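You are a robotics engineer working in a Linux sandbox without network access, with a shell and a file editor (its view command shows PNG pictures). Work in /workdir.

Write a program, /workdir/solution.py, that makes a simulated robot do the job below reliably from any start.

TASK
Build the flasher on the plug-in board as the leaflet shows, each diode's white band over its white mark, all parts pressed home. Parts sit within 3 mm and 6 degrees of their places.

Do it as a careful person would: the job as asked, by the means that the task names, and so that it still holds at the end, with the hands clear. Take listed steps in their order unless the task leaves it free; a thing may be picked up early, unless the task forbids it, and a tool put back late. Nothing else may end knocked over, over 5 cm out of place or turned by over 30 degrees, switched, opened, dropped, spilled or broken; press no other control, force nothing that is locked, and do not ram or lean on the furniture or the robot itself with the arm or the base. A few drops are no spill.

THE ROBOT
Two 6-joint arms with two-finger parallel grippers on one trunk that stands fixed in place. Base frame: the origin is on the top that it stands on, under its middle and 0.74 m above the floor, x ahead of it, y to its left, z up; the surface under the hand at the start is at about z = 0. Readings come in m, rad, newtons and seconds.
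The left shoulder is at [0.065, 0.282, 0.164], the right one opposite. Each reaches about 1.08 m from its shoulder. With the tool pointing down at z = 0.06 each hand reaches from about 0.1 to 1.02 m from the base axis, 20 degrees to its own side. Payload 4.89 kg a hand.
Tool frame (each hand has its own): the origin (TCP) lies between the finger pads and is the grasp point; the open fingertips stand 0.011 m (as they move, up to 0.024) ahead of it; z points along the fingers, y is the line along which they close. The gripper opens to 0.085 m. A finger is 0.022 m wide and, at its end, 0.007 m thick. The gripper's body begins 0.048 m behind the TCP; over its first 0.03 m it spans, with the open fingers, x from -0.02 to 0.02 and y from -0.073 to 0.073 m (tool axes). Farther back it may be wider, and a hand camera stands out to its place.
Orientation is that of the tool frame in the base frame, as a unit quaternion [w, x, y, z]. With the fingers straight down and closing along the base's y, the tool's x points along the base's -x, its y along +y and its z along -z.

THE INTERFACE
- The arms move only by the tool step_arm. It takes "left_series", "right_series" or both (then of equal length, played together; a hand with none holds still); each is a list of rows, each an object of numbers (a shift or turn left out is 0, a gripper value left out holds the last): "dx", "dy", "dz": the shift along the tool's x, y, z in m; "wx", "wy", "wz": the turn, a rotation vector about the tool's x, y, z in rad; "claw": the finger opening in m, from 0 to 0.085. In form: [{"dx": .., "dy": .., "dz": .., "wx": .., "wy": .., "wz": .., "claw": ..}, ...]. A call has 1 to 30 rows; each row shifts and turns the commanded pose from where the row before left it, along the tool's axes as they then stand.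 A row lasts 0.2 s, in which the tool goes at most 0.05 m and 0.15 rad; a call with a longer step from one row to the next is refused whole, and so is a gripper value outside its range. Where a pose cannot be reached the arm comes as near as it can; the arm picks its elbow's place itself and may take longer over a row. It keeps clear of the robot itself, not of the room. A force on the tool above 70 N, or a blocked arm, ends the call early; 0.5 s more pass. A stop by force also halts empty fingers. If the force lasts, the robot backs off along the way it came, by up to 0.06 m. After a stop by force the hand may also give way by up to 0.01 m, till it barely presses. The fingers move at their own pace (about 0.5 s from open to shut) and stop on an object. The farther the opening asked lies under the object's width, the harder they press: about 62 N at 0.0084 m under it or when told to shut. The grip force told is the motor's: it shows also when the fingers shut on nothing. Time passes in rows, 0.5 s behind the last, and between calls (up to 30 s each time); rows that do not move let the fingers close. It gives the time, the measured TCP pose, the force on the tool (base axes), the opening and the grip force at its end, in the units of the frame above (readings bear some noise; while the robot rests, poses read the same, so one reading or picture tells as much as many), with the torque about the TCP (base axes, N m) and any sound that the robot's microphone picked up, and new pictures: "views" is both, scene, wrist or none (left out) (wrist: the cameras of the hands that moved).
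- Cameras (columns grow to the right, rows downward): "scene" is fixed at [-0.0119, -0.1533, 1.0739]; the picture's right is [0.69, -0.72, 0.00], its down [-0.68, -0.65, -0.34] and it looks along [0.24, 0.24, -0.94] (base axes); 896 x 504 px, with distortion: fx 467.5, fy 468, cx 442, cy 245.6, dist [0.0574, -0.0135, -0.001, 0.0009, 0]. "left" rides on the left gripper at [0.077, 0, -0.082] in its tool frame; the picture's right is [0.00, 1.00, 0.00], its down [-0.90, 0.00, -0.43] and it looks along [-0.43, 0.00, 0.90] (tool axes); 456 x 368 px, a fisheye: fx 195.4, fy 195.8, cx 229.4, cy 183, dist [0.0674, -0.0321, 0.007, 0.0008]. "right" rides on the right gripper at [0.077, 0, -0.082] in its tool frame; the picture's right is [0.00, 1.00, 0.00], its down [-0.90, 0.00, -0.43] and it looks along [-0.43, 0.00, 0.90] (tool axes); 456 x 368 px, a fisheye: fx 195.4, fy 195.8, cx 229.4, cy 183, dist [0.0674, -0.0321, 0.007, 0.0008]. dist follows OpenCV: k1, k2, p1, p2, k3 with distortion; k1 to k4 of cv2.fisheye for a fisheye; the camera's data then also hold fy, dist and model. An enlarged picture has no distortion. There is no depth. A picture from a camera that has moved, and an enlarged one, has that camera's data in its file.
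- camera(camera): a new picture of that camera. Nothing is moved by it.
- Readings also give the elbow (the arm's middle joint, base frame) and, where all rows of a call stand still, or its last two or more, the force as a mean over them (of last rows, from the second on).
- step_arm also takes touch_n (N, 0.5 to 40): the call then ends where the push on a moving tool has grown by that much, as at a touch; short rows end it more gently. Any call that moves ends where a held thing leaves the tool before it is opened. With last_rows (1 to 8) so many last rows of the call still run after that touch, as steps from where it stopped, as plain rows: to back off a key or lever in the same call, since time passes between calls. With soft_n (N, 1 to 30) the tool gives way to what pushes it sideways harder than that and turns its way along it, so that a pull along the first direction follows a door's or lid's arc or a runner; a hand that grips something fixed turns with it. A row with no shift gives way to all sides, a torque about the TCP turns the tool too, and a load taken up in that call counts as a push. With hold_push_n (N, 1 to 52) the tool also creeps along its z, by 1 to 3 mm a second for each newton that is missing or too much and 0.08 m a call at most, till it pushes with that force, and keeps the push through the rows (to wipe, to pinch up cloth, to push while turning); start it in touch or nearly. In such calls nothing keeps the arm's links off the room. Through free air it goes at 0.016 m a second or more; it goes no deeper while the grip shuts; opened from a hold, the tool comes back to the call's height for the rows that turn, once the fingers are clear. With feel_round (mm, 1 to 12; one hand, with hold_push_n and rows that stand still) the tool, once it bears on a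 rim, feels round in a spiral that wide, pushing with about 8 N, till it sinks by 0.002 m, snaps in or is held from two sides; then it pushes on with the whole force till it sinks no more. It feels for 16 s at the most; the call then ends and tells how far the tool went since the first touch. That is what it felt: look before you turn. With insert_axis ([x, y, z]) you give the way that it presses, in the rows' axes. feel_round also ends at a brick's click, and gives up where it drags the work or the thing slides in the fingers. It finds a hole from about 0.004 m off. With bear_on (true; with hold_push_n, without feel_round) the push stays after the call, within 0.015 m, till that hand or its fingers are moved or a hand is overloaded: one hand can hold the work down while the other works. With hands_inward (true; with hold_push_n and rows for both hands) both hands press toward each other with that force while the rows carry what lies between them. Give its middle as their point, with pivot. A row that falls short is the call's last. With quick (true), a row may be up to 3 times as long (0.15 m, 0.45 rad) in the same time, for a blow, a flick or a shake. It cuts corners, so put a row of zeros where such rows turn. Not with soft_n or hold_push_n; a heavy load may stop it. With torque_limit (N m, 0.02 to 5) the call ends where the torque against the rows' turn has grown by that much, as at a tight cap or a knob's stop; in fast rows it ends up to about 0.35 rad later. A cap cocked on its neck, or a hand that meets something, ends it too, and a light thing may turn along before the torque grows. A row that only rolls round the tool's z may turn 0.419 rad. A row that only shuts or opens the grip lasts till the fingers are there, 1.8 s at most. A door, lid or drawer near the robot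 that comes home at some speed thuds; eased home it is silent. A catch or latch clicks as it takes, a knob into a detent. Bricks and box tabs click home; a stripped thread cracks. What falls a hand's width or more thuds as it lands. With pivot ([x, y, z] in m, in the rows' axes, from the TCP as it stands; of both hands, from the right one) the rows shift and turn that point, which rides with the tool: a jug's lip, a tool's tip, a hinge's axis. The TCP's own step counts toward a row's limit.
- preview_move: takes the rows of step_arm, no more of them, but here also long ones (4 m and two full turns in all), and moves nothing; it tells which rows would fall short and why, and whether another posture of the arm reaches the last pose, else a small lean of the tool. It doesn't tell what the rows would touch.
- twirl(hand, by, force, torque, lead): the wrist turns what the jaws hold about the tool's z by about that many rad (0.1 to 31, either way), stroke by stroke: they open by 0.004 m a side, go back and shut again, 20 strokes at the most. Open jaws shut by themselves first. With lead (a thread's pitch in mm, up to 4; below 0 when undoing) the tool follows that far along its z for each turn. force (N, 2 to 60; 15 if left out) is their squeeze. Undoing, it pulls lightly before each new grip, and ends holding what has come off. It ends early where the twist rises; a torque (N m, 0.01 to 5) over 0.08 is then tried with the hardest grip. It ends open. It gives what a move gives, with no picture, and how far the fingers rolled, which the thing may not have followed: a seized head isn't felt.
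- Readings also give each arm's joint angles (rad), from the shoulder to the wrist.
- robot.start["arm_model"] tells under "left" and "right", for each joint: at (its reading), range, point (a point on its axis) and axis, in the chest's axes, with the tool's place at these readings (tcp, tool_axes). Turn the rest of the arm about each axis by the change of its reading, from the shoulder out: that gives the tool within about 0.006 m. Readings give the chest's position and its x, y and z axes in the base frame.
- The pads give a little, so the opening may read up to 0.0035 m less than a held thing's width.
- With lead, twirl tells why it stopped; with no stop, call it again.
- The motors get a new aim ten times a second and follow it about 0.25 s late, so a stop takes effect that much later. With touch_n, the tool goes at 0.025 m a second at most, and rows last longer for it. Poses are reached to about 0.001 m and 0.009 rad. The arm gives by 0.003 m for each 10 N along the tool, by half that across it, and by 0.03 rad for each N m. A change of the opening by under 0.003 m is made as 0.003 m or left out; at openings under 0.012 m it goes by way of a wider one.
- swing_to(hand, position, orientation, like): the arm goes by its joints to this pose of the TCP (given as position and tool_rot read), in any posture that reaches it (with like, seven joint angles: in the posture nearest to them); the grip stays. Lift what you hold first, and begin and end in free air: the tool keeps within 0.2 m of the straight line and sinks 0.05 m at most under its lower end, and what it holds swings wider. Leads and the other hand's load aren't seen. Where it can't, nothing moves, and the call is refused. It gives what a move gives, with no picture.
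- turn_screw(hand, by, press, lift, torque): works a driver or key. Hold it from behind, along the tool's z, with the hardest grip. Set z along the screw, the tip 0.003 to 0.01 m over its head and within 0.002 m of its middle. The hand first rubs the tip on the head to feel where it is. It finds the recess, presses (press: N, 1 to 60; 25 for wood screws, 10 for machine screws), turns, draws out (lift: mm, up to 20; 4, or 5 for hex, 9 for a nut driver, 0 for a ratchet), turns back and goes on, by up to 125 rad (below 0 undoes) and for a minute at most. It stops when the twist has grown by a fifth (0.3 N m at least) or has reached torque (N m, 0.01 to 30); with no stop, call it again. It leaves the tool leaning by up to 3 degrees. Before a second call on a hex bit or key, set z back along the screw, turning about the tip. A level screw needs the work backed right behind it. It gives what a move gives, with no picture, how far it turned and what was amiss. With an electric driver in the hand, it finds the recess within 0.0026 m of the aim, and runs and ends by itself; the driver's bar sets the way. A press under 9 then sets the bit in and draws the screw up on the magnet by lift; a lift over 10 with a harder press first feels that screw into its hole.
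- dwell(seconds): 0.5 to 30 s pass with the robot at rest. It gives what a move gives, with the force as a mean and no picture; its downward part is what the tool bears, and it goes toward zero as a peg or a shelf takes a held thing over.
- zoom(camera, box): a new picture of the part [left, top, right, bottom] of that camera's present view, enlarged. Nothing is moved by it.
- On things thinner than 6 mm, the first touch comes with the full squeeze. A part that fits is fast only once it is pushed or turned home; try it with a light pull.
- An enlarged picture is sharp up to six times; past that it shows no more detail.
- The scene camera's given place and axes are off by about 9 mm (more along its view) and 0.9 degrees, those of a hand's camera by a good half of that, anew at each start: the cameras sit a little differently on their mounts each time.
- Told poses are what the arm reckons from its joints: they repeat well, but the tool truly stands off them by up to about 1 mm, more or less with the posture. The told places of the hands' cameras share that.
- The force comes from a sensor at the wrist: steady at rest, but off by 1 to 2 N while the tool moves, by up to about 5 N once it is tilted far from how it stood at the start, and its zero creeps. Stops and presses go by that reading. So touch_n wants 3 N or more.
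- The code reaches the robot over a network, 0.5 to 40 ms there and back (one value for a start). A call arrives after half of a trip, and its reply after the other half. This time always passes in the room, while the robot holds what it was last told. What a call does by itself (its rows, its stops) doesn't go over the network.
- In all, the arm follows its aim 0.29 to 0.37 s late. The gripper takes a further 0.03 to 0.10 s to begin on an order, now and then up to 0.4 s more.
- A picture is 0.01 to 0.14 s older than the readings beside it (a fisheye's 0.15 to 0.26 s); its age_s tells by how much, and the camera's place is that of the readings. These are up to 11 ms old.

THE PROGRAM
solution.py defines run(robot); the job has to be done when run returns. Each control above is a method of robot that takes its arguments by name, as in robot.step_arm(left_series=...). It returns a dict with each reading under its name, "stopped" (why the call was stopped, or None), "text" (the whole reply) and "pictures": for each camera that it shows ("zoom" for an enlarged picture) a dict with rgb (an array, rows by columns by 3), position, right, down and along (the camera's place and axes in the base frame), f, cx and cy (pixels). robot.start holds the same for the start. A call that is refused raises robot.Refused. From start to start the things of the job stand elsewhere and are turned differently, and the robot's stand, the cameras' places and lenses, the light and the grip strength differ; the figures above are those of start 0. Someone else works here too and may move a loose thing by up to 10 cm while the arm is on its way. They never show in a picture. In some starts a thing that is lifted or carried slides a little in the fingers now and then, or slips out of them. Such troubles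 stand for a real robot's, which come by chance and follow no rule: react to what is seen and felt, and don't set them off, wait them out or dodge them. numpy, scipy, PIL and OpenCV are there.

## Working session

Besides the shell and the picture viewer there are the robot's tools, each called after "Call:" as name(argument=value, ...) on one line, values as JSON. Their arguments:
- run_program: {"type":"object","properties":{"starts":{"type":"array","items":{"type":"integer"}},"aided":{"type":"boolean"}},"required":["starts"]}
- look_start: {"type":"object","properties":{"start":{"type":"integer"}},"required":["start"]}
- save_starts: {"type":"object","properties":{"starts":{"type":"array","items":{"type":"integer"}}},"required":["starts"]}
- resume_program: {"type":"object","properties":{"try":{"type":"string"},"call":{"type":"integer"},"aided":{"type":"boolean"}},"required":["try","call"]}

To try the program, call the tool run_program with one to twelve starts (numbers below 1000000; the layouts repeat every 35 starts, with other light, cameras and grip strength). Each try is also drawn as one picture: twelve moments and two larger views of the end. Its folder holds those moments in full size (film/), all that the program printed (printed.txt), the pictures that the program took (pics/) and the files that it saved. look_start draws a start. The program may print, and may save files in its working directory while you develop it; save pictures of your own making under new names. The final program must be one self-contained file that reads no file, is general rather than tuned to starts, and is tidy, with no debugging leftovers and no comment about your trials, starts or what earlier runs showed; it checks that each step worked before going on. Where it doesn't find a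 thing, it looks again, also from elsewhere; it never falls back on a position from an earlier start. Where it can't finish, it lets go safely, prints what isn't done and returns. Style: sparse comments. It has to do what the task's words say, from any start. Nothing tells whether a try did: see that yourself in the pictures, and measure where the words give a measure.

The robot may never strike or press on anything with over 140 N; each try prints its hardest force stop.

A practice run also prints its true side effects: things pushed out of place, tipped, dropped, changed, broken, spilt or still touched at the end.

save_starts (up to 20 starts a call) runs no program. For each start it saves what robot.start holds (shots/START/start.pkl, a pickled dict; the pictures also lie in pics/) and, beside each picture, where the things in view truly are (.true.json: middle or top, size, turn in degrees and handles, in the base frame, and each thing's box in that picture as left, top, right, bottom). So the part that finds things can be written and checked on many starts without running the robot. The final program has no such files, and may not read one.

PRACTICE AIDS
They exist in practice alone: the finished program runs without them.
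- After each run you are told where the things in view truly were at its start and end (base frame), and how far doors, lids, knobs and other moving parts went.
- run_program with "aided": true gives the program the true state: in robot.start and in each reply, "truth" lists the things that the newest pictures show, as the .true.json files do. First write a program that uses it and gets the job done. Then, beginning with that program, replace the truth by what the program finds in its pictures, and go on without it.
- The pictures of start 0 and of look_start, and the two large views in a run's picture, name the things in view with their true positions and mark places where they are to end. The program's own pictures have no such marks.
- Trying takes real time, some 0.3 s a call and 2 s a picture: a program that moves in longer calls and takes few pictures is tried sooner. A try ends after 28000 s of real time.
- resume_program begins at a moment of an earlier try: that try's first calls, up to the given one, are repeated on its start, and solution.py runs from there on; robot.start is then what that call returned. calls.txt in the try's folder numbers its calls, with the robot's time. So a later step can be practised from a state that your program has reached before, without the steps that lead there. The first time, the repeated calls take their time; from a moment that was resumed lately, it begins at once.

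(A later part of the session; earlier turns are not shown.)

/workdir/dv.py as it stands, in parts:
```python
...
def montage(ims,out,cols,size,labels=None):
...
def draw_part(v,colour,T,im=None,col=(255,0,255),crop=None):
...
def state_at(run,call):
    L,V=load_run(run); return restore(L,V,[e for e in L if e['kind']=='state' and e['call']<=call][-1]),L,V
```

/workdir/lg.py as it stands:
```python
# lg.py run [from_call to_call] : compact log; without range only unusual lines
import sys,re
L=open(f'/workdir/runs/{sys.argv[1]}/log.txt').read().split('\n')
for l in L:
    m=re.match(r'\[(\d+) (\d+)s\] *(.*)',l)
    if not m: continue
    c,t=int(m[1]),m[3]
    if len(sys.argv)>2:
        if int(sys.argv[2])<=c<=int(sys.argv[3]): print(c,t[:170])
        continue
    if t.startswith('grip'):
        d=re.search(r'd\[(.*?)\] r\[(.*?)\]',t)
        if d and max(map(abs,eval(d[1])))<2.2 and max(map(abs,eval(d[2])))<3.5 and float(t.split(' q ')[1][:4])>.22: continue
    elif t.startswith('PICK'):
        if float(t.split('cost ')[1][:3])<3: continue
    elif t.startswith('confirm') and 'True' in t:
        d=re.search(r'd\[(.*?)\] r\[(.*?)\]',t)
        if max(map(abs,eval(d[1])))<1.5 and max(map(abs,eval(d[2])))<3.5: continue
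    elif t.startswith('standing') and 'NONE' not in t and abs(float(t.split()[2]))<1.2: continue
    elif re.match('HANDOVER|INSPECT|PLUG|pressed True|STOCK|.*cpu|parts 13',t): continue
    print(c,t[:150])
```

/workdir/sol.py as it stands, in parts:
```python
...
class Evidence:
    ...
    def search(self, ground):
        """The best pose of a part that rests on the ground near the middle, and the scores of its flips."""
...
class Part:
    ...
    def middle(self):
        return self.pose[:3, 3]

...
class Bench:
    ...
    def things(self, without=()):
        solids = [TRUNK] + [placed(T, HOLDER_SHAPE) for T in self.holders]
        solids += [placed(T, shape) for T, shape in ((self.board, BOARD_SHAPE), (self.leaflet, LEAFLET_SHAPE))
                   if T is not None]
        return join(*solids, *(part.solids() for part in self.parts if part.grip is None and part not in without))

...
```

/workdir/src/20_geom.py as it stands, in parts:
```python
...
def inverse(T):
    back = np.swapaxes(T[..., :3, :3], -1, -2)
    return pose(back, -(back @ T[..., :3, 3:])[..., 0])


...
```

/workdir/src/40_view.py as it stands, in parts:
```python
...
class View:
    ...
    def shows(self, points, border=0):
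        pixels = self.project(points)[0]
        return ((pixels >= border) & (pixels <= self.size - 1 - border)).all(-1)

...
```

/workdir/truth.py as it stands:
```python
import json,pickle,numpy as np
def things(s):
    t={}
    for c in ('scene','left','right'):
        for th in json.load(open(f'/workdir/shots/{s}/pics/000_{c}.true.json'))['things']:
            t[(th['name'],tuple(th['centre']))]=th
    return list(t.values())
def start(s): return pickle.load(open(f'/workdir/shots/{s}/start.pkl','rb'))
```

Call:
run_program(starts=[49,50,51,52,54,55,56,57,60,61,62,63])

```text
start 49: the program ran to its end; ended at 1025 s after 642 calls; force stops 0; side effects: none; picture: runs/025_start49/film.png
truly, at the start (base frame, m): white link plug middle [0.49, 0.348, 0.009], turned 117.0 degrees; beige resistor middle [0.04, 0.28, 0.009], turned -178.0 degrees; red diode middle [0.264, 0.202, 0.009], turned 95.0 degrees; orange capacitor middle [0.491, 0.091, 0.009], turned 85.0 degrees; blue resistor middle [0.266, 0.424, 0.009], turned 126.0 degrees; white link plug middle [0.349, 0.208, 0.013], turned 37.0 degrees; black transistor middle [0.167, 0.199, 0.015], turned -138.0 degrees; orange capacitor middle [0.08, 0.066, 0.009], turned -177.0 degrees; blue resistor middle [0.502, -0.086, 0.009], turned 49.0 degrees; green diode middle [0.165, 0.114, 0.009], turned 106.0 degrees; white link plug middle [0.402, -0.295, 0.009], turned -86.0 degrees; beige resistor middle [0.112, -0.221, 0.009], turned -70.0 degrees; black transistor middle [0.475, -0.173, 0.016], turned 55.0 degrees; flasher leaflet middle [0.649, 0.004, 0.133], turned -88.0 degrees; parts holder middle [0.337, -0.204, 0.01], turned -91.0 degrees; parts holder middle [0.33,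 0.29, 0.01], turned -90.0 degrees
truly, at the end (base frame, m): white link plug middle [0.234, 0.088, 0.028], turned -90.0 degrees; beige resistor middle [0.398, -0.06, 0.028], turned 90.0 degrees; red diode middle [0.348, 0.14, 0.028], turned -90.0 degrees; orange capacitor middle [0.312, 0.102, 0.028], turned 90.0 degrees; blue resistor middle [0.398, 0.005, 0.028], turned 90.0 degrees; white link plug middle [0.284, 0.04, 0.028], turned 90.0 degrees; black transistor middle [0.268, 0.146, 0.028], turned -90.0 degrees; orange capacitor middle [0.312, -0.022, 0.028], turned 90.0 degrees; blue resistor middle [0.398, 0.075, 0.028], turned -90.0 degrees; green diode middle [0.348, -0.06, 0.028], turned -90.0 degrees; white link plug middle [0.234, -0.008, 0.028], turned -90.0 degrees; beige resistor middle [0.398, 0.14, 0.028], turned 90.0 degrees; black transistor middle [0.268, -0.054, 0.028], turned -90.0 degrees; horseshoe core middle [0.43, -0.645, 0.036], turned -86.0 degrees; red coil middle [0.332, -0.67, 0.024], turned -96.0 degrees; thumb nut middle [0.305, -0.58, 0.007], turned -90.0 degrees
truly, parts that move: teal kit box lid flap turns from 90 (shut) to 0 (open) degrees: 0 at the start, 0 to 0 on the way, 0 at the end; teal kit box left lid wing turns from 90 (shut) to 0 (open) degrees: 0 at the start, 0 to 0 on the way, 0 at the end; teal kit box lid turns from 90 (shut) to 0 (open) degrees: 0 at the start, 0 to 0 on the way, 0 at the end
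seated 13 cpu 44 wall 920 robot 1025 {'the fingers shut on nothing': 1, 'short': 1}

start 50: the program ran to its end; ended at 1040 s after 626 calls; force stops 0; side effects: none; picture: runs/025_start50/film.png
truly, at the start (base frame, m): white link plug middle [0.069, 0.229, 0.009], turned -1.0 degrees; beige resistor middle [0.126, 0.051, 0.009], turned -104.0 degrees; red diode middle [0.107, -0.001, 0.009], turned -39.0 degrees; orange capacitor middle [0.269, 0.402, 0.009], turned 149.0 degrees; blue resistor middle [0.571, 0.244, 0.009], turned -81.0 degrees; white link plug middle [0.428, 0.284, 0.009], turned -160.0 degrees; black transistor middle [0.425, 0.21, 0.015], turned 149.0 degrees; orange capacitor middle [0.175, -0.177, 0.009], turned -3.0 degrees; blue resistor middle [0.07, -0.116, 0.009], turned -71.0 degrees; green diode middle [0.28, -0.177, 0.013], turned -85.0 degrees; white link plug middle [0.019, -0.195, 0.009], turned -73.0 degrees; beige resistor middle [0.438, 0.022, 0.009], turned 3.0 degrees; black transistor middle [0.243, -0.369, 0.015], turned 138.0 degrees; flasher leaflet middle [0.564, -0.09, 0.133], turned -101.0 degrees; parts holder middle [0.28, 0.24, 0.01], turned -90.0 degrees; parts holder middle [0.28, -0.26, 0.01], turned -90.0 degrees
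truly, at the end (base frame, m): white link plug middle [0.184, 0.038, 0.028], turned 90.0 degrees; beige resistor middle [0.348, -0.11, 0.028], turned 90.0 degrees; red diode middle [0.298, 0.09, 0.028], turned -90.0 degrees; orange capacitor middle [0.262, -0.072, 0.028], turned 90.0 degrees; blue resistor middle [0.348, -0.045, 0.028], turned 90.0 degrees; white link plug middle [0.184, -0.058, 0.028], turned 90.0 degrees; black transistor middle [0.218, 0.096, 0.028], turned -90.0 degrees; orange capacitor middle [0.262, 0.052, 0.028], turned -90.0 degrees; blue resistor middle [0.348, 0.025, 0.028], turned -90.0 degrees; green diode middle [0.298, -0.11, 0.03], turned -90.0 degrees; white link plug middle [0.234, -0.01, 0.028], turned -90.0 degrees; beige resistor middle [0.348, 0.09, 0.028], turned -90.0 degrees; black transistor middle [0.218, -0.104, 0.028], turned -90.0 degrees; horseshoe core middle [0.38, -0.695, 0.036], turned -86.0 degrees
truly, parts that move: teal kit box lid flap turns from 90 (shut) to 0 (open) degrees: 0 at the start, 0 to 0 on the way, 0 at the end
seated 13 cpu 45 wall 923 robot 1040 {'feel': 1, 'the transistor is not where it was': 1}

start 51: the program ran to its end; ended at 1102 s after 655 calls; force stops 0; side effects: none; picture: runs/025_start51/film.png
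truly, at the start (base frame, m): white link plug middle [0.234, 0.471, 0.009], turned -8.0 degrees; beige resistor middle [0.5, 0.308, 0.009], turned 46.0 degrees; red diode middle [0.107, 0.224, 0.009], turned 23.0 degrees; orange capacitor middle [0.351, 0.454, 0.009], turned -28.0 degrees; blue resistor middle [0.521, 0.455, 0.009], turned 56.0 degrees; white link plug middle [0.426, 0.25, 0.009], turned 106.0 degrees; black transistor middle [0.309, 0.524, 0.015], turned 120.0 degrees; orange capacitor middle [0.143, 0.079, 0.009], turned 162.0 degrees; blue resistor middle [0.186, -0.03, 0.009], turned 21.0 degrees; green diode middle [0.273, 0.002, 0.028], turned 47.0 degrees; white link plug middle [0.407, -0.078, 0.009], turned -124.0 degrees; beige resistor middle [0.485, 0.075, 0.009], turned 63.0 degrees; black transistor middle [0.492, -0.07, 0.015], turned 65.0 degrees; flasher leaflet middle [0.634, 0.024, 0.133], turned -88.0 degrees; parts holder middle [0.33, -0.16, 0.01], turned -90.0 degrees; parts holder middle [0.33, 0.34, 0.01], turned -90.0 degrees
truly, at the end (base frame, m): white link plug middle [0.234, 0.138, 0.028], turned 90.0 degrees; beige resistor middle [0.5, 0.308, 0.009], turned 46.0 degrees; red diode middle [0.107, 0.224, 0.009], turned 23.0 degrees; orange capacitor middle [0.351, 0.454, 0.009], turned -28.0 degrees; blue resistor middle [0.521, 0.455, 0.009], turned 56.0 degrees; white link plug middle [0.284, 0.09, 0.028], turned 90.0 degrees; black transistor middle [0.361, -0.166, 0.035], turned -77.0 degrees; orange capacitor middle [0.143, 0.079, 0.009], turned 162.0 degrees; blue resistor middle [0.186, -0.03, 0.009], turned 21.0 degrees; green diode middle [0.273, 0.002, 0.028], turned 47.0 degrees; white link plug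 middle [0.234, 0.042, 0.028], turned 90.0 degrees; beige resistor middle [0.485, 0.075, 0.009], turned 63.0 degrees; black transistor middle [0.268, 0.196, 0.028], turned -90.0 degrees; horseshoe core middle [0.43, -0.595, 0.036], turned -86.0 degrees; red coil middle [0.332, -0.62, 0.024], turned -96.0 degrees; thumb nut middle [0.305, -0.53, 0.007], turned -90.0 degrees
Not finished: it took too many tries. Not plugged in: transistor, capacitor, capacitor, green diode, red diode, blue resistor, blue resistor, beige resistor, beige resistor.
seated 4 cpu 91 wall 993 robot 1102 {'slip': 4}

start 52: the program ran to its end; ended at 904 s after 587 calls; force stops 0; side effects: none; picture: runs/025_start52/film.png
truly, at the start (base frame, m): white link plug middle [0.292, 0.371, 0.009], turned 2.0 degrees; beige resistor middle [0.154, 0.109, 0.009], turned -107.0 degrees; red diode middle [0.068, 0.085, 0.009], turned 97.0 degrees; orange capacitor middle [0.487, -0.062, 0.009], turned 131.0 degrees; blue resistor middle [0.089, 0.281, 0.009], turned -37.0 degrees; white link plug middle [0.477, 0.205, 0.009], turned 138.0 degrees; black transistor middle [0.367, 0.418, 0.015], turned 153.0 degrees; orange capacitor middle [0.362, -0.315, 0.009], turned -82.0 degrees; blue resistor middle [0.493, -0.179, 0.009], turned 163.0 degrees; green diode middle [0.168, -0.05, 0.009], turned -121.0 degrees; white link plug middle [0.079, -0.091, 0.009], turned 58.0 degrees; beige resistor middle [0.085, -0.197, 0.009], turned -176.0 degrees; black transistor middle [0.171, 0.037, 0.015], turned 94.0 degrees; flasher leaflet middle [0.637, 0.128, 0.133], turned -90.0 degrees; parts holder middle [0.33, -0.21, 0.01], turned -90.0 degrees; parts holder middle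 [0.33, 0.29, 0.01], turned -90.0 degrees
truly, at the end (base frame, m): white link plug middle [0.234, -0.008, 0.028], turned -90.0 degrees; beige resistor middle [0.398, 0.14, 0.028], turned -90.0 degrees; red diode middle [0.348, 0.14, 0.028], turned -90.0 degrees; orange capacitor middle [0.312, 0.102, 0.028], turned -90.0 degrees; blue resistor middle [0.398, 0.075, 0.028], turned -90.0 degrees; white link plug middle [0.234, 0.088, 0.028], turned 90.0 degrees; black transistor middle [0.268, 0.146, 0.028], turned -90.0 degrees; orange capacitor middle [0.312, -0.022, 0.028], turned -90.0 degrees; blue resistor middle [0.398, 0.005, 0.028], turned 90.0 degrees; green diode middle [0.348, -0.06, 0.028], turned -90.0 degrees; white link plug middle [0.284, 0.04, 0.028], turned 90.0 degrees; beige resistor middle [0.398, -0.06, 0.028], turned -90.0 degrees; black transistor middle [0.268, -0.054, 0.028], turned -90.0 degrees; horseshoe core middle [0.43, -0.645, 0.036], turned -86.0 degrees; red coil middle [0.332, -0.67, 0.024], turned -96.0 degrees; thumb nut middle [0.305, -0.58, 0.007], turned -90.0 degrees
truly, parts that move: teal kit box lid flap turns from 90 (shut) to 0 (open) degrees: 0 at the start, 0 to 0 on the way, 0 at the end; teal kit box lid turns from 90 (shut) to 0 (open) degrees: 0 at the start, 0 to 0 on the way, 0 at the end; teal kit box left lid wing turns from 90 (shut) to 0 (open) degrees: 0 at the start, 0 to 0 on the way, 0 at the end
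seated 13 cpu 40 wall 845 robot 904 {}

start 54: the program ran to its end; ended at 942 s after 591 calls; force stops 0; side effects: none; picture: runs/025_start54/film.png
truly, at the start (base frame, m): white link plug middle [0.279, 0.46, 0.009], turned 44.0 degrees; beige resistor middle [0.506, 0.252, 0.009], turned 60.0 degrees; red diode middle [0.062, 0.251, 0.009], turned 100.0 degrees; orange capacitor middle [0.172, 0.192, 0.009], turned -117.0 degrees; blue resistor middle [0.119, 0.063, 0.009], turned 161.0 degrees; white link plug middle [0.478, 0.168, 0.009], turned 90.0 degrees; black transistor middle [0.188, 0.394, 0.015], turned 144.0 degrees; orange capacitor middle [0.173, -0.073, 0.009], turned -136.0 degrees; blue resistor middle [0.275, -0.123, 0.009], turned 169.0 degrees; green diode middle [0.236, -0.368, 0.009], turned 97.0 degrees; white link plug middle [0.338, -0.313, 0.009], turned -102.0 degrees; beige resistor middle [0.481, 0.044, 0.009], turned 58.0 degrees; black transistor middle [0.028, -0.167, 0.015], turned -102.0 degrees; flasher leaflet middle [0.647, -0.036, 0.133], turned -83.0 degrees; parts holder middle [0.33, 0.29, 0.01], turned -90.0 degrees; parts holder middle [0.33, -0.21, 0.01], turned -90.0 degrees
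truly, at the end (base frame, m): white link plug middle [0.234, 0.088, 0.028], turned -90.0 degrees; beige resistor middle [0.398, -0.06, 0.028], turned 90.0 degrees; red diode middle [0.348, 0.14, 0.028], turned -90.0 degrees; orange capacitor middle [0.312, 0.102, 0.028], turned 90.0 degrees; blue resistor middle [0.398, 0.075, 0.028], turned -90.0 degrees; white link plug middle [0.284, 0.04, 0.028], turned -90.0 degrees; black transistor middle [0.268, 0.146, 0.028], turned -90.0 degrees; orange capacitor middle [0.312, -0.022, 0.028], turned 90.0 degrees; blue resistor middle [0.398, 0.005, 0.028], turned 90.0 degrees; green diode middle [0.348, -0.06, 0.028], turned -90.0 degrees; white link plug middle [0.234, -0.008, 0.028], turned 90.0 degrees; beige resistor middle [0.398, 0.14, 0.028], turned 90.0 degrees; black transistor middle [0.268, -0.054, 0.028], turned -90.0 degrees; horseshoe core middle [0.43, -0.645, 0.036], turned -86.0 degrees; red coil middle [0.332, -0.67, 0.024], turned -96.0 degrees; thumb nut middle [0.305, -0.58, 0.007], turned -90.0 degrees
truly, parts that move: teal kit box lid flap turns from 90 (shut) to 0 (open) degrees: 0 at the start, 0 to 0 on the way, 0 at the end; teal kit box lid turns from 90 (shut) to 0 (open) degrees: 0 at the start, 0 to 0 on the way, 0 at the end; teal kit box left lid wing turns from 90 (shut) to 0 (open) degrees: 0 at the start, 0 to 0 on the way, 0 at the end
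seated 13 cpu 40 wall 863 robot 942 {'feel': 1}

start 55: the program ran to its end; ended at 947 s after 586 calls; force stops 0; side effects: none; picture: runs/025_start55/film.png
truly, at the start (base frame, m): white link plug middle [0.313, 0.38, 0.009], turned -141.0 degrees; beige resistor middle [0.136, 0.157, 0.009], turned 23.0 degrees; red diode middle [0.461, 0.22, 0.009], turned -7.0 degrees; orange capacitor middle [0.196, 0.159, 0.021], turned 75.0 degrees; blue resistor middle [-0.076, 0.159, 0.009], turned -86.0 degrees; white link plug middle [0.058, 0.211, 0.009], turned -98.0 degrees; black transistor middle [0.301, 0.155, 0.015], turned -24.0 degrees; orange capacitor middle [0.078, 0.014, 0.009], turned 108.0 degrees; blue resistor middle [0.36, -0.168, 0.009], turned 111.0 degrees; green diode middle [0.064, -0.089, 0.009], turned -64.0 degrees; white link plug middle [-0.026, -0.272, 0.009], turned 46.0 degrees; beige resistor middle [0.22, -0.402, 0.009], turned 116.0 degrees; black transistor middle [0.083, -0.205, 0.015], turned 23.0 degrees; flasher leaflet middle [0.527, -0.1, 0.133], turned -93.0 degrees; parts holder middle [0.23, 0.24, 0.01], turned -90.0 degrees
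truly, at the end (base frame, m): white link plug middle [0.134, 0.038, 0.028], turned 90.0 degrees; beige resistor middle [0.298, -0.11, 0.028], turned -90.0 degrees; red diode middle [0.248, 0.09, 0.029], turned -90.0 degrees; orange capacitor middle [0.212, 0.052, 0.028], turned 90.0 degrees; blue resistor middle [0.298, 0.025, 0.028], turned 90.0 degrees; white link plug middle [0.184, -0.01, 0.028], turned -90.0 degrees; black transistor middle [0.168, -0.104, 0.028], turned -90.0 degrees; orange capacitor middle [0.212, -0.072, 0.028], turned -90.0 degrees; blue resistor middle [0.298, -0.045, 0.028], turned 90.0 degrees; green diode middle [0.248, -0.11, 0.029], turned -90.0 degrees; white link plug middle [0.134, -0.058, 0.028], turned -90.0 degrees; beige resistor middle [0.298, 0.09, 0.028], turned -90.0 degrees; black transistor middle [0.168, 0.096, 0.028], turned -90.0 degrees; horseshoe core middle [0.33, -0.695, 0.036], turned -86.0 degrees
seated 13 cpu 43 wall 878 robot 947 {}

start 56: the program ran to its end; ended at 959 s after 606 calls; force stops 0; side effects: none; picture: runs/025_start56/film.png
truly, at the start (base frame, m): white link plug middle [0.309, 0.368, 0.009], turned -92.0 degrees; beige resistor middle [0.151, 0.034, 0.009], turned -156.0 degrees; red diode middle [0.482, 0.062, 0.009], turned 173.0 degrees; orange capacitor middle [0.137, 0.243, 0.009], turned -117.0 degrees; blue resistor middle [0.203, 0.156, 0.009], turned -105.0 degrees; white link plug middle [0.525, 0.322, 0.009], turned -20.0 degrees; black transistor middle [0.112, 0.164, 0.015], turned 113.0 degrees; orange capacitor middle [0.141, -0.059, 0.009], turned 91.0 degrees; green diode middle [0.481, -0.228, 0.009], turned -79.0 degrees; white link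 plug middle [0.127, -0.155, 0.009], turned -139.0 degrees; beige resistor middle [0.47, -0.009, 0.009], turned -90.0 degrees; black transistor middle [0.485, -0.175, 0.015], turned -42.0 degrees; flasher leaflet middle [0.635, -0.081, 0.133], turned -93.0 degrees; parts holder middle [0.33, -0.26, 0.01], turned -90.0 degrees; parts holder middle [0.33, 0.24, 0.01], turned -90.0 degrees
truly, at the end (base frame, m): white link plug middle [0.234, -0.058, 0.028], turned 90.0 degrees; beige resistor middle [0.398, 0.09, 0.028], turned -90.0 degrees; red diode middle [0.348, 0.09, 0.028], turned -90.0 degrees; orange capacitor middle [0.312, -0.072, 0.028], turned -90.0 degrees; blue resistor middle [0.398, 0.025, 0.028], turned -90.0 degrees; white link plug middle [0.284, -0.01, 0.029], turned -90.0 degrees; black transistor middle [0.268, 0.096, 0.028], turned -90.0 degrees; orange capacitor middle [0.312, 0.052, 0.028], turned -90.0 degrees; blue resistor middle [0.398, -0.045, 0.028], turned 90.0 degrees; green diode middle [0.348, -0.11, 0.028], turned -90.0 degrees; white link plug middle [0.234, 0.038, 0.028], turned -90.0 degrees; beige resistor middle [0.398, -0.11, 0.028], turned -90.0 degrees; black transistor middle [0.268, -0.104, 0.028], turned -90.0 degrees; horseshoe core middle [0.43, -0.695, 0.036], turned -86.0 degrees; thumb nut middle [0.305, -0.63, 0.007], turned -90.0 degrees; red coil middle [0.332, -0.72, 0.024], turned -96.0 degrees
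truly, parts that move: teal kit box lid turns from 90 (shut) to 0 (open) degrees: 0 at the start, 0 to 0 on the way, 0 at the end; teal kit box lid flap turns from 90 (shut) to 0 (open) degrees: 0 at the start, 0 to 0 on the way, 0 at the end
seated 13 cpu 43 wall 899 robot 959 {'feel': 1}

start 57: the program ran to its end; ended at 919 s after 594 calls; force stops 0; side effects: none; picture: runs/025_start57/film.png
truly, at the start (base frame, m): white link plug middle [0.158, 0.009, 0.009], turned -34.0 degrees; beige resistor middle [0.245, 0.419, 0.009], turned -108.0 degrees; red diode middle [0.363, 0.415, 0.009], turned -111.0 degrees; orange capacitor middle [0.37, 0.208, 0.019], turned 36.0 degrees; blue resistor middle [0.483, 0.208, 0.009], turned 12.0 degrees; white link plug middle [0.056, 0.26, 0.009], turned 83.0 degrees; black transistor middle [0.485, -0.006, 0.015], turned -48.0 degrees; orange capacitor middle [0.488, -0.185, 0.009], turned -130.0 degrees; blue resistor middle [0.255, -0.13, 0.009], turned 62.0 degrees; green diode middle [0.363, -0.341, 0.009], turned 128.0 degrees; white link plug middle [0.457, -0.12, 0.009], turned -134.0 degrees; beige resistor middle [0.076, -0.236, 0.009], turned -2.0 degrees; black transistor middle [0.223, -0.331, 0.015], turned -61.0 degrees; flasher leaflet middle [0.642, 0.023, 0.133], turned -89.0 degrees; horseshoe core middle [0.43, -0.645, 0.036], turned -86.0 degrees; parts holder middle [0.33, 0.29, 0.01], turned -90.0 degrees
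truly, at the end (base frame, m): white link plug middle [0.284, 0.04, 0.028], turned -90.0 degrees; beige resistor middle [0.398, 0.14, 0.028], turned 90.0 degrees; red diode middle [0.348, 0.14, 0.028], turned -90.0 degrees; orange capacitor middle [0.312, -0.022, 0.028], turned -90.0 degrees; blue resistor middle [0.398, 0.075, 0.028], turned 90.0 degrees; white link plug middle [0.234, 0.088, 0.028], turned 90.0 degrees; black transistor middle [0.268, -0.054, 0.028], turned -90.0 degrees; orange capacitor middle [0.312, 0.102, 0.028], turned -90.0 degrees; blue resistor middle [0.398, 0.005, 0.028], turned -90.0 degrees; green diode middle [0.348, -0.06, 0.028], turned -90.0 degrees; white link plug middle [0.234, -0.008, 0.028], turned 90.0 degrees; beige resistor middle [0.398, -0.06, 0.028], turned 90.0 degrees; black transistor middle [0.268, 0.146, 0.028], turned -90.0 degrees; horseshoe core middle [0.43, -0.645, 0.036], turned -86.0 degrees; red coil middle [0.332, -0.67, 0.024], turned -96.0 degrees; thumb nut middle [0.305, -0.58, 0.007], turned -90.0 degrees
truly, parts that move: teal kit box lid flap turns from 90 (shut) to 0 (open) degrees: 0 at the start, 0 to 0 on the way, 0 at the end; teal kit box lid turns from 90 (shut) to 0 (open) degrees: 0 at the start, 0 to 0 on the way, 0 at the end
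seated 13 cpu 42 wall 858 robot 919 {'slip': 1, 'feel': 1}

start 60: the program ran to its end; ended at 1043 s after 630 calls; force stops 0; side effects: none; picture: runs/025_start60/film.png
truly, at the start (base frame, m): white link plug middle [0.152, 0.13, 0.009], turned -102.0 degrees; beige resistor middle [0.156, 0.029, 0.009], turned 108.0 degrees; red diode middle [0.473, 0.282, 0.009], turned -89.0 degrees; orange capacitor middle [0.467, 0.158, 0.009], turned -174.0 degrees; blue resistor middle [0.238, 0.2, 0.009], turned -7.0 degrees; white link plug middle [0.305, 0.421, 0.009], turned -154.0 degrees; black transistor middle [0.117, 0.264, 0.015], turned 157.0 degrees; orange capacitor middle [0.38, -0.123, 0.009], turned -6.0 degrees; blue resistor middle [0.271, -0.359, 0.009], turned 23.0 degrees; green diode middle [0.109, -0.04, 0.009], turned -51.0 degrees; white link plug middle [0.151, -0.208, 0.009], turned 69.0 degrees; beige resistor middle [0.109, -0.289, 0.009], turned 17.0 degrees; black transistor middle [0.217, -0.126, 0.015], turned 9.0 degrees; flasher leaflet middle [0.632, 0.088, 0.133], turned -98.0 degrees; parts holder middle [0.33, -0.21, 0.01], turned -90.0 degrees; parts holder middle [0.33, 0.29, 0.01], turned -90.0 degrees
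truly, at the end (base frame, m): white link plug middle [0.234, 0.088, 0.028], turned 90.0 degrees; beige resistor middle [0.398, -0.06, 0.028], turned -90.0 degrees; red diode middle [0.348, 0.14, 0.028], turned -90.0 degrees; orange capacitor middle [0.312, -0.022, 0.028], turned 90.0 degrees; blue resistor middle [0.398, 0.075, 0.028], turned -90.0 degrees; white link plug middle [0.234, -0.008, 0.028], turned 90.0 degrees; black transistor middle [0.268, 0.146, 0.028], turned -90.0 degrees; orange capacitor middle [0.312, 0.102, 0.028], turned 90.0 degrees; blue resistor middle [0.398, 0.005, 0.028], turned 90.0 degrees; green diode middle [0.348, -0.06, 0.028], turned -90.0 degrees; white link plug middle [0.284, 0.04, 0.028], turned -90.0 degrees; beige resistor middle [0.398, 0.14, 0.028], turned 90.0 degrees; black transistor middle [0.268, -0.054, 0.028], turned -90.0 degrees; horseshoe core middle [0.43, -0.645, 0.036], turned -86.0 degrees; red coil middle [0.332, -0.67, 0.024], turned -96.0 degrees; thumb nut middle [0.305, -0.58, 0.007], turned -90.0 degrees
truly, parts that move: teal kit box lid flap turns from 90 (shut) to 0 (open) degrees: 0 at the start, 0 to 0 on the way, 0 at the end
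seated 13 cpu 44 wall 933 robot 1043 {'the fingers shut on nothing': 1, 'feel': 1, 'short': 2, 'the fingers met something': 1}

start 61: the program ran to its end; ended at 988 s after 608 calls; force stops 0; side effects: none; picture: runs/025_start61/film.png
truly, at the start (base frame, m): white link plug middle [0.585, 0.359, 0.009], turned -47.0 degrees; beige resistor middle [0.16, 0.085, 0.009], turned -156.0 degrees; red diode middle [0.359, 0.394, 0.009], turned -16.0 degrees; orange capacitor middle [0.248, 0.364, 0.009], turned -163.0 degrees; blue resistor middle [0.156, 0.334, 0.009], turned 176.0 degrees; white link plug middle [0.093, 0.169, 0.009], turned 41.0 degrees; black transistor middle [0.2, 0.397, 0.015], turned -33.0 degrees; orange capacitor middle [0.486, -0.015, 0.009], turned -172.0 degrees; blue resistor middle [0.256, -0.304, 0.009], turned -177.0 degrees; green diode middle [0.471, -0.314, 0.009], turned -172.0 degrees; white link plug middle [0.12, -0.01, 0.009], turned -175.0 degrees; beige resistor middle [0.484, 0.053, 0.009], turned -147.0 degrees; black transistor middle [0.145, -0.089, 0.015], turned -1.0 degrees; flasher leaflet middle [0.644, 0.038, 0.133], turned -94.0 degrees; parts holder middle [0.342, 0.278, 0.01], turned -88.0 degrees; parts holder middle [0.33, -0.21, 0.01], turned -90.0 degrees
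truly, at the end (base frame, m): white link plug middle [0.234, 0.088, 0.028], turned 90.0 degrees; beige resistor middle [0.398, -0.06, 0.028], turned 90.0 degrees; red diode middle [0.348, 0.14, 0.029], turned -90.0 degrees; orange capacitor middle [0.312, -0.022, 0.028], turned 90.0 degrees; blue resistor middle [0.398, 0.075, 0.028], turned -90.0 degrees; white link plug middle [0.284, 0.04, 0.028], turned -90.0 degrees; black transistor middle [0.268, 0.146, 0.028], turned -90.0 degrees; orange capacitor middle [0.312, 0.102, 0.028], turned -90.0 degrees; blue resistor middle [0.398, 0.005, 0.028], turned 90.0 degrees; green diode middle [0.348, -0.06, 0.028], turned -90.0 degrees; white link plug middle [0.234, -0.008, 0.028], turned 90.0 degrees; beige resistor middle [0.398, 0.14, 0.028], turned -90.0 degrees; black transistor middle [0.268, -0.054, 0.028], turned -90.0 degrees; horseshoe core middle [0.43, -0.645, 0.036], turned -86.0 degrees; red coil middle [0.332, -0.67, 0.024], turned -96.0 degrees; thumb nut middle [0.305, -0.58, 0.007], turned -90.0 degrees
truly, parts that move: teal kit box lid flap turns from 90 (shut) to 0 (open) degrees: 0 at the start, 0 to 0 on the way, 0 at the end; teal kit box left lid wing turns from 90 (shut) to 0 (open) degrees: 0 at the start, 0 to 0 on the way, 0 at the end
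seated 13 cpu 42 wall 901 robot 988 {'the fingers shut on nothing': 1}

start 62: the program ran to its end; ended at 912 s after 582 calls; force stops 0; side effects: none; picture: runs/025_start62/film.png
truly, at the start (base frame, m): white link plug middle [0.038, 0.156, 0.009], turned 0.0 degrees; beige resistor middle [0.344, 0.428, 0.009], turned 19.0 degrees; red diode middle [0.486, 0.309, 0.009], turned 98.0 degrees; orange capacitor middle [0.073, 0.245, 0.009], turned -110.0 degrees; blue resistor middle [0.446, 0.205, 0.009], turned -156.0 degrees; white link plug middle [0.471, 0.155, 0.009], turned -82.0 degrees; black transistor middle [0.181, 0.179, 0.015], turned -72.0 degrees; orange capacitor middle [0.327, -0.124, 0.015], turned 2.0 degrees; blue resistor middle [0.215, -0.122, 0.009], turned -97.0 degrees; green diode middle [0.132, -0.159, 0.009], turned 106.0 degrees; white link plug middle [0.153, -0.31, 0.009], turned 179.0 degrees; beige resistor middle [0.135, -0.006, 0.009], turned 46.0 degrees; black transistor middle [0.085, -0.076, 0.015], turned -101.0 degrees; flasher leaflet middle [0.632, 0.001, 0.133], turned -82.0 degrees; parts holder middle [0.33, 0.29, 0.01], turned -90.0 degrees; parts holder middle [0.33, -0.21, 0.01], turned -90.0 degrees
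truly, at the end (base frame, m): white link plug middle [0.234, -0.008, 0.028], turned -90.0 degrees; beige resistor middle [0.398, -0.06, 0.028], turned 90.0 degrees; red diode middle [0.348, 0.14, 0.028], turned -90.0 degrees; orange capacitor middle [0.312, -0.022, 0.028], turned 90.0 degrees; blue resistor middle [0.398, 0.075, 0.028], turned -90.0 degrees; white link plug middle [0.234, 0.088, 0.028], turned -90.0 degrees; black transistor middle [0.268, 0.146, 0.028], turned -90.0 degrees; orange capacitor middle [0.312, 0.102, 0.028], turned -90.0 degrees; blue resistor middle [0.398, 0.005, 0.028], turned 90.0 degrees; green diode middle [0.348, -0.06, 0.029], turned -90.0 degrees; white link plug middle [0.284, 0.04, 0.029], turned -90.0 degrees; beige resistor middle [0.398, 0.14, 0.028], turned -90.0 degrees; black transistor middle [0.268, -0.054, 0.028], turned -90.0 degrees; horseshoe core middle [0.43, -0.645, 0.036], turned -86.0 degrees; red coil middle [0.332, -0.67, 0.024], turned -96.0 degrees; thumb nut middle [0.305, -0.58, 0.007], turned -90.0 degrees
truly, parts that move: teal kit box lid flap turns from 90 (shut) to 0 (open) degrees: 0 at the start, 0 to 0 on the way, 0 at the end; teal kit box lid turns from 90 (shut) to 0 (open) degrees: 0 at the start, 0 to 0 on the way, 0 at the end
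seated 13 cpu 40 wall 845 robot 912 {'the link plug is not where it was': 1}

start 63: the program ran to its end; ended at 930 s after 605 calls; force stops 0; side effects: none; picture: runs/025_start63/film.png
truly, at the start (base frame, m): white link plug middle [0.138, 0.172, 0.009], turned 91.0 degrees; beige resistor middle [0.446, 0.257, 0.009], turned 79.0 degrees; red diode middle [0.17, 0.361, 0.009], turned -16.0 degrees; orange capacitor middle [0.423, 0.116, 0.009], turned -36.0 degrees; blue resistor middle [0.317, 0.158, 0.009], turned -64.0 degrees; white link plug middle [0.343, 0.342, 0.009], turned -13.0 degrees; black transistor middle [0.048, 0.086, 0.015], turned -81.0 degrees; orange capacitor middle [0.309, -0.175, 0.01], turned -100.0 degrees; blue resistor middle [0.051, -0.266, 0.009], turned -48.0 degrees; green diode middle [0.113, -0.141, 0.009], turned 65.0 degrees; white link plug middle [0.238, -0.358, 0.009], turned 2.0 degrees; beige resistor middle [0.437, -0.012, 0.009], turned -9.0 degrees; black transistor middle [0.044, -0.143, 0.015], turned 105.0 degrees; flasher leaflet middle [0.581, -0.024, 0.133], turned -88.0 degrees; parts holder middle [0.28, -0.26, 0.01], turned -90.0 degrees
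truly, at the end (base frame, m): white link plug middle [0.184, 0.038, 0.028], turned 90.0 degrees; beige resistor middle [0.348, -0.11, 0.028], turned 90.0 degrees; red diode middle [0.298, 0.09, 0.03], turned -90.0 degrees; orange capacitor middle [0.262, -0.072, 0.028], turned -90.0 degrees; blue resistor middle [0.348, -0.045, 0.028], turned 90.0 degrees; white link plug middle [0.234, -0.01, 0.028], turned -90.0 degrees; black transistor middle [0.218, 0.096, 0.028], turned -90.0 degrees; orange capacitor middle [0.262, 0.052, 0.028], turned -90.0 degrees; blue resistor middle [0.348, 0.025, 0.028], turned 90.0 degrees; green diode middle [0.298, -0.11, 0.028], turned -90.0 degrees; white link plug middle [0.184, -0.058, 0.028], turned -90.0 degrees; beige resistor middle [0.348, 0.09, 0.028], turned 90.0 degrees; black transistor middle [0.218, -0.104, 0.028], turned -90.0 degrees; horseshoe core middle [0.38, -0.695, 0.036], turned -86.0 degrees
truly, parts that move: teal kit box lid flap turns from 90 (shut) to 0 (open) degrees: 0 at the start, 0 to 0 on the way, 0 at the end; teal kit box left lid wing turns from 90 (shut) to 0 (open) degrees: 0 at the start, 0 to 0 on the way, 0 at the end
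seated 13 cpu 42 wall 862 robot 930 {'feel': 1}
```

```bash
cd /workdir; df -h . | tail -1; python3 lg.py 025_start51 150 480 | grep -v "standing\|HANDOVER\|INSPECT" | cut -c1-170 | head -120
```

```text
/dev/vda        252G  5.1G   77G   7% /
150 grip r view 115 q 0.40 lead 44 d[-0.1, -0.1, -0.0] r[2.2, -0.0, -0.0] at [0.0, -0.1, 16.1] other d[-0.2, 0.4, -0.2]
155 grip r view 117 q 0.40 lead 35 d[0.1, -1.6, -4.8] r[-1.1, 0.1, 0.0] at [-1.3, 0.0, 21.0] other d[0.1, -0.5, 0.3]
156 PLUG right ('white', -46, 0, 90) sockets [0.2, -0.0, -0.0] view 118
162 pressed True off [-0.1, 0.6, 0.3] on board [-46.0, 0.9, 12.8] F [ 0.8  1.6 -5.6]
166 PICK white left x cost 4.3 tilt 45 open 52 [233.0, 463.9, 8.9] up [ 0. -1. -0.] lead 14
168 confirm white True views [121] d[0.1, 0.0, -0.1] r[0.0, -0.2, 0.0] lead 35 
177 grip l view 123 q 0.41 lead 43 d[0.1, 4.5, 0.2] r[6.0, -0.0, 0.0] at [-2.6, 0.1, 27.8] other d[-0.0, -0.0, -0.0]
184 grip r view 125 q 0.30 lead 36 d[0.0, 0.7, -0.8] r[0.1, -0.6, 0.0] at [0.1, -0.7, 18.9] other d[0.2, 0.6, -0.8]
189 grip r view 127 q 0.39 lead 35 d[0.4, -1.0, -0.3] r[0.1, 1.9, -0.2] at [0.5, 0.2, 19.1] other d[-0.1, 0.1, 0.1]
190 PLUG right ('white', -96, 48, 90) sockets [-0.4, 0.1, -0.0] view 128
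196 pressed True off [0.3, 0.1, 1.0] on board [-96.2, 48.5, 13.5] F [ 1.1  1.4 -7.7]
200 PICK white right rough cost 5.1 tilt 0 open 66 [401.0, -74.9, 8.9] up [-0.  1. -0.] lead 12
202 confirm white True views [131] d[0.0, 0.1, 0.1] r[-0.0, -0.2, -0.0] lead 33 
206 LAY right
211 REFRESH [404.5, -160.4, 28.7] 0.07
217 parts 13
217 PICK white right x cost 1.8 tilt 0 open 52 [405.0, -161.1, 28.7] up [0. 1. 0.] lead 50
219 confirm white True views [135] d[0.0, -0.0, 0.0] r[0.0, 0.1, 0.0] lead 64 
227 grip r view 137 q 0.45 lead 49 d[0.4, 1.6, 0.0] r[1.9, 0.0, 0.0] at [-0.3, 0.4, 14.5] other d[-0.7, -0.4, -0.1]
234 grip l view 139 q 0.42 lead 42 d[0.2, -0.1, 0.1] r[-0.1, 0.6, -0.0] at [-0.1, 0.1, 18.2] other d[0.5, 0.3, -0.1]
236 step_arm {'left_series': 22} stopped in row 5 (left hand): the held thing left the tool; the commanded pose is now the measured one ['heard: thud']
236 carry_on raised Slip [332.5, 66.1, 154.4]
236 REFRESH [332.5, 66.1, 154.4] 0.16
242 parts 13
242 PICK white left x cost 1.9 tilt 0 open 52 [368.7, 94.1, 30.6] up [ 0. -1.  0.] lead 17
244 confirm white True views [143] d[0.3, -0.0, -0.4] r[-0.0, -0.2, 0.0] lead 29 
252 grip l view 145 q 0.49 lead 24 d[0.2, -0.5, 0.3] r[0.3, 0.1, -0.0] at [0.3, 0.2, 15.3] other d[-0.5, 0.2, 0.4]
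259 grip r view 147 q 0.31 lead 20 d[-0.2, 0.4, -0.3] r[-0.1, 0.2, -0.1] at [-0.1, -0.4, 19.1] other d[0.6, 0.4, -0.6]
263 grip r view 149 q 0.29 lead 25 d[0.1, -0.3, 0.8] r[-0.0, 0.3, -0.1] at [-0.0, -0.1, 18.4] other d[0.7, -0.2, -0.4]
264 PLUG right ('white', -96, -48, 90) sockets [0.4, -0.3, -0.0] view 150
270 pressed True off [0.1, 0.4, 0.8] on board [-95.8, -48.4, 13.3] F [ 0.2  0.2 -4.9]
274 PICK black right x cost 1.6 tilt 0 open 48 [488.7, -77.2, 14.9] up [-0. -1.  0.] lead 48
276 confirm black True views [153] d[-0.2, 0.0, 0.2] r[0.0, -0.2, -0.0] lead 57 
286 grip r view 155 q 0.35 lead 48 d[0.2, -0.3, -1.2] r[-0.9, 0.2, 0.1] at [1.4, -0.2, 16.1] other d[1.0, 0.0, 0.0]
293 grip l view 157 q 0.38 lead 44 d[-0.4, 0.4, 0.1] r[-0.1, 1.2, -0.2] at [0.3, 0.4, 17.2] other d[-0.7, 0.1, -0.6]
297 grip l view 159 q 0.32 lead 34 d[0.3, 0.0, -0.5] r[0.1, -0.3, -0.0] at [-0.0, 0.4, 17.7] other d[-1.0, 0.4, -0.5]
298 PLUG left ('black', -62, 106, 0) sockets [0.5, 0.3, -0.0] view 160
303 pressed True off [0.6, 0.0, 1.1] on board [-61.4, 106.2, 13.6] F [ 0.6  0.2 -6.4]
307 PICK black left x cost 3.6 tilt 0 open 48 [313.4, 517.6, 15.0] up [-0. -1.  0.] lead 11
309 confirm black True views [163] d[0.2, 0.0, -0.2] r[-0.0, -0.1, 0.0] lead 21 
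313 no way
313 LAY left
318 PICK black left x cost 3.6 tilt 0 open 48 [305.1, 339.7, 34.7] up [ 0. -1.  0.] lead 21
320 confirm black True views [164] d[0.1, -0.0, -0.5] r[0.0, -0.2, 0.0] lead 27 
324 no way
324 LAY left
329 PICK black left x cost 3.6 tilt 0 open 48 [355.1, 339.6, 34.7] up [ 0. -1.  0.] lead 27
331 confirm black True views [165] d[0.1, 0.0, -0.0] r[-0.0, -0.5, 0.0] lead 31 
335 no way
335 LAY left
340 PICK black left x cost 3.6 tilt 0 open 48 [405.1, 339.6, 34.7] up [ 0. -1.  0.] lead 31
342 confirm black True views [166] d[-0.2, 0.1, -0.2] r[-0.0, 0.0, 0.0] lead 34 
346 no way
346 LAY left
353 PICK black right x cost 3.7 tilt 0 open 48 [254.5, -160.3, 34.7] up [ 0. -1.  0.] lead 34
357 confirm black True views [167] d[0.1, 0.0, 0.0] r[0.0, -0.2, 0.0] lead 39 
361 no way
361 LAY right
366 PICK black right x cost 3.6 tilt 0 open 48 [354.5, -160.4, 34.7] up [ 0. -1.  0.] lead 39
368 confirm black True views [168] d[-0.1, 0.1, 0.1] r[-0.0, -0.1, -0.0] lead 40 
372 no way
372 LAY right
377 PICK black left x cost 3.6 tilt 0 open 48 [334.8, 89.6, 36.7] up [ 0. -1.  0.] lead 40
380 confirm black True views [169] d[-0.2, 0.1, -0.6] r[0.0, 0.5, -0.0] lead 42 
384 no way
384 LAY left
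389 PICK black right x cost 3.6 tilt 0 open 48 [304.5, -160.3, 34.7] up [ 0. -1.  0.] lead 42
392 confirm black True views [170] d[-0.0, 0.1, 0.1] r[-0.0, 0.4, -0.0] lead 48 
396 no way
396 LAY right
401 PICK black right x cost 3.7 tilt 0 open 48 [334.8, 89.6, 36.7] up [ 0. -1.  0.] lead 48
403 confirm black True views [171] d[-0.3, 0.1, 0.5] r[-0.0, 0.6, -0.0] lead 47 
407 no way
407 LAY right
413 PICK black left x cost 3.7 tilt 15 open 48 [255.1, 339.7, 34.7] up [ 0. -1.  0.] lead 47
417 confirm black True views [172] d[0.2, 0.1, -0.9] r[-0.0, 0.3, -0.0] lead 53 
422 no way
422 LAY left
424 step_arm {'left_series': 3} stopped in row 3 (left hand): the held thing left the tool; the commanded pose is now the measured one []
424 carry_on raised Slip [304.9, -161.0, 64.8]
424 REFRESH [304.9, -161.0, 64.8] 0.16
432 parts 13
432 PICK black left x cost 3.8 tilt 0 open 48 [302.2, -150.1, 34.6] up [ 0. -1. -0.] lead 22
434 confirm black True views [176] d[0.4, 0.1, -0.4] r[0.0, 0.1, 0.0] lead 27 
438 no way
438 LAY left
443 PICK black left x cost 3.7 tilt 0 open 48 [354.5, -160.4, 34.7] up [ 0. -1.  0.] lead 27
445 confirm black True views [177] d[0.6, 0.1, -1.1] r[0.0, -0.9, -0.0] lead 28 
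449 no way
449 LAY left
454 PICK black left x cost 3.7 tilt 0 open 48 [254.5, -160.3, 34.7] up [ 0. -1.  0.] lead 28
456 confirm black True views [178] d[0.4, 0.1, 0.4] r[0.0, 0.0, 0.0] lead 32 
460 no way
460 LAY left
465 PICK black left x cost 3.7 tilt 0 open 48 [404.5, -160.4, 34.7] up [ 0. -1.  0.] lead 32
467 confirm black True views [179] d[0.3, 0.1, 0.5] r[0.0, -0.3, -0.0] lead 31 
471 no way
471 LAY left
476 PICK black left x cost 3.9 tilt 0 open 48 [355.1, 339.6, 34.7] up [ 0. -1.  0.] lead 31
478 confirm black True views [180] d[1.1, 0.1, -0.4] r[0.0, -0.5, 0.0] lead 33 
```

```bash
cd /workdir; python3 - <<'E'
from dv import *
b,L,V=state_at('025_start51',307)
p=[p for p in b.parts if p.colour=='green'][0]
T=inverse(b.board)@p.pose
print((T[:3,3]*1e3).round(1),T[:3,:3].round(2),p.quality,p.lead,[v.n for v in p.views])
ims=[]
for v in p.views[:4]+[V[158],V[160]]:
    if v.shows(p.middle[None])[0]:
        ims.append(draw_part(v,'green',p.pose,crop=260))
montage(ims,'v/a.png',5,260)
E
python3 - <<'E'
import json,glob
for s in range(35):
    from truth import things
    T=things(s); H=[t for t in T if t['name']=='parts holder']
    for t in T:
        if any(t['name'].endswith(n) for n in ('plug','transistor','capacitor','diode','resistor')) and t['centre'][2]>0.0155: print(s,t['name'],t['centre'].round(3),t['tilt'])
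E
```

```text
[-57.1 -87.7  12.6] [[-0.73 -0.68  0.  ]
 [ 0.68 -0.73  0.  ]
 [ 0.    0.    1.  ]] 0.5460117088013171 11.074829076852723 [141, 142, 140, 44, 78, 101]Traceback (most recent call last):
  File "<stdin>", line 6, in <module>
AttributeError: 'list' object has no attribute 'round'. Did you mean: 'count'?
```

View /workdir/v/a.png

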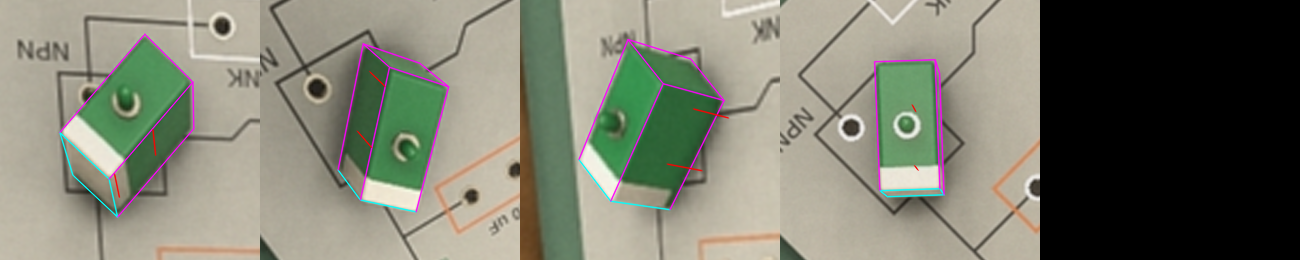

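```bash
cd /workdir; grep -n "PLUG.*green" -A6 runs/025_start50/log.txt | cut -c1-200; grep "standing" runs/025_start50/log.txt | tail -13 | cut -c1-60 | awk '{printf "%s %s; ", $4,$5}'; echo; grep -n "PLUG.*red" -A6 runs/025_start63/log.txt | cut -c1-200;  grep "standing" runs/025_start63/log.txt | tail -13 | awk '{printf "%s %s; ", $4,$5}'; echo; cat runs/02[345]*/log.txt | grep "pressed" | python3 -c "
import sys,re,numpy as np
z=[];
for l in sys.stdin:
    m=re.search(r'on board \[(.*?)\]',l); z.append(eval(m[1])[2])
print(len(z),np.percentile(z,[0,5,25,50,75,95,99,100]).round(1))"; ls runs/025_start50; head -c 1500 runs/025_start50/printed.txt
```

```text
88:[406 644s]   PLUG left ('green', 18, -100, 0) sockets [0.2, 0.0, -0.0] view 186
89-[411 652s]   pressed True off [-0.0, -0.2, 1.9] on board [18.2, -100.4, 14.4] F [ 1.2 -1.2 -6.2]
90-[415 656s]   standing green 2.0 [187, 188]
91-[415 656s] PICK red right rough cost 7.3 tilt 0 open 58 [102.4, 3.8, 8.8] up [ 0. -1.  0.] lead 20
92-[418 668s]   confirm red True views [189] d[-0.4, -0.2, -0.2] r[-0.0, -0.3, -0.0] lead 32 
93-[422 676s] LAY right
94-[428 688s] REFRESH [305.5, 240.4, 28.4] 0.07
green 2.1; orange 1.1; blue 0.8; red 0.9; blue 0.9; beige 0.6; white 1.1; orange 0.8; black 0.3; beige 0.5; white 1.5; white 0.8; black 0.6; 
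98:[446 661s]   PLUG left ('red', 18, 100, 0) sockets [0.2, -0.0, -0.0] view 200
99-[451 668s]   pressed True off [-0.2, -0.2, 2.2] on board [18.0, 99.7, 14.7] F [-0.1  0.  -5.8]
100-[455 671s]   standing red 2.5 [201, 202]
101-[461 678s]   standing red 2.1 [203, 204, 205]
102-[461 678s] PICK blue left x cost 1.9 tilt 0 open 52 [45.5, -259.8, 8.9] up [-0. -1. -0.] lead 26
103-[465 692s]   confirm blue True views [206] d[0.1, 0.0, -0.5] r[0.0, 0.0, -0.0] lead 44 
104-[469 699s] HANDOVER from left
orange 0.8; blue 1.0; green 0.8; blue 1.6; red 2.2; beige 1.0; black 1.4; white 0.7; black 1.9; white 0.8; beige 0.5; white 1.7; orange 1.0; 
303 [11.5 12.6 13.1 13.4 13.8 14.6 14.9 16.3]
calls.txt
film
film.png
follow.txt
log.pkl
log.txt
pics
printed.txt
solution.py
seated 13 cpu 45 wall 923 robot 1040 {'feel': 1, 'the transistor is not where it was': 1}
```

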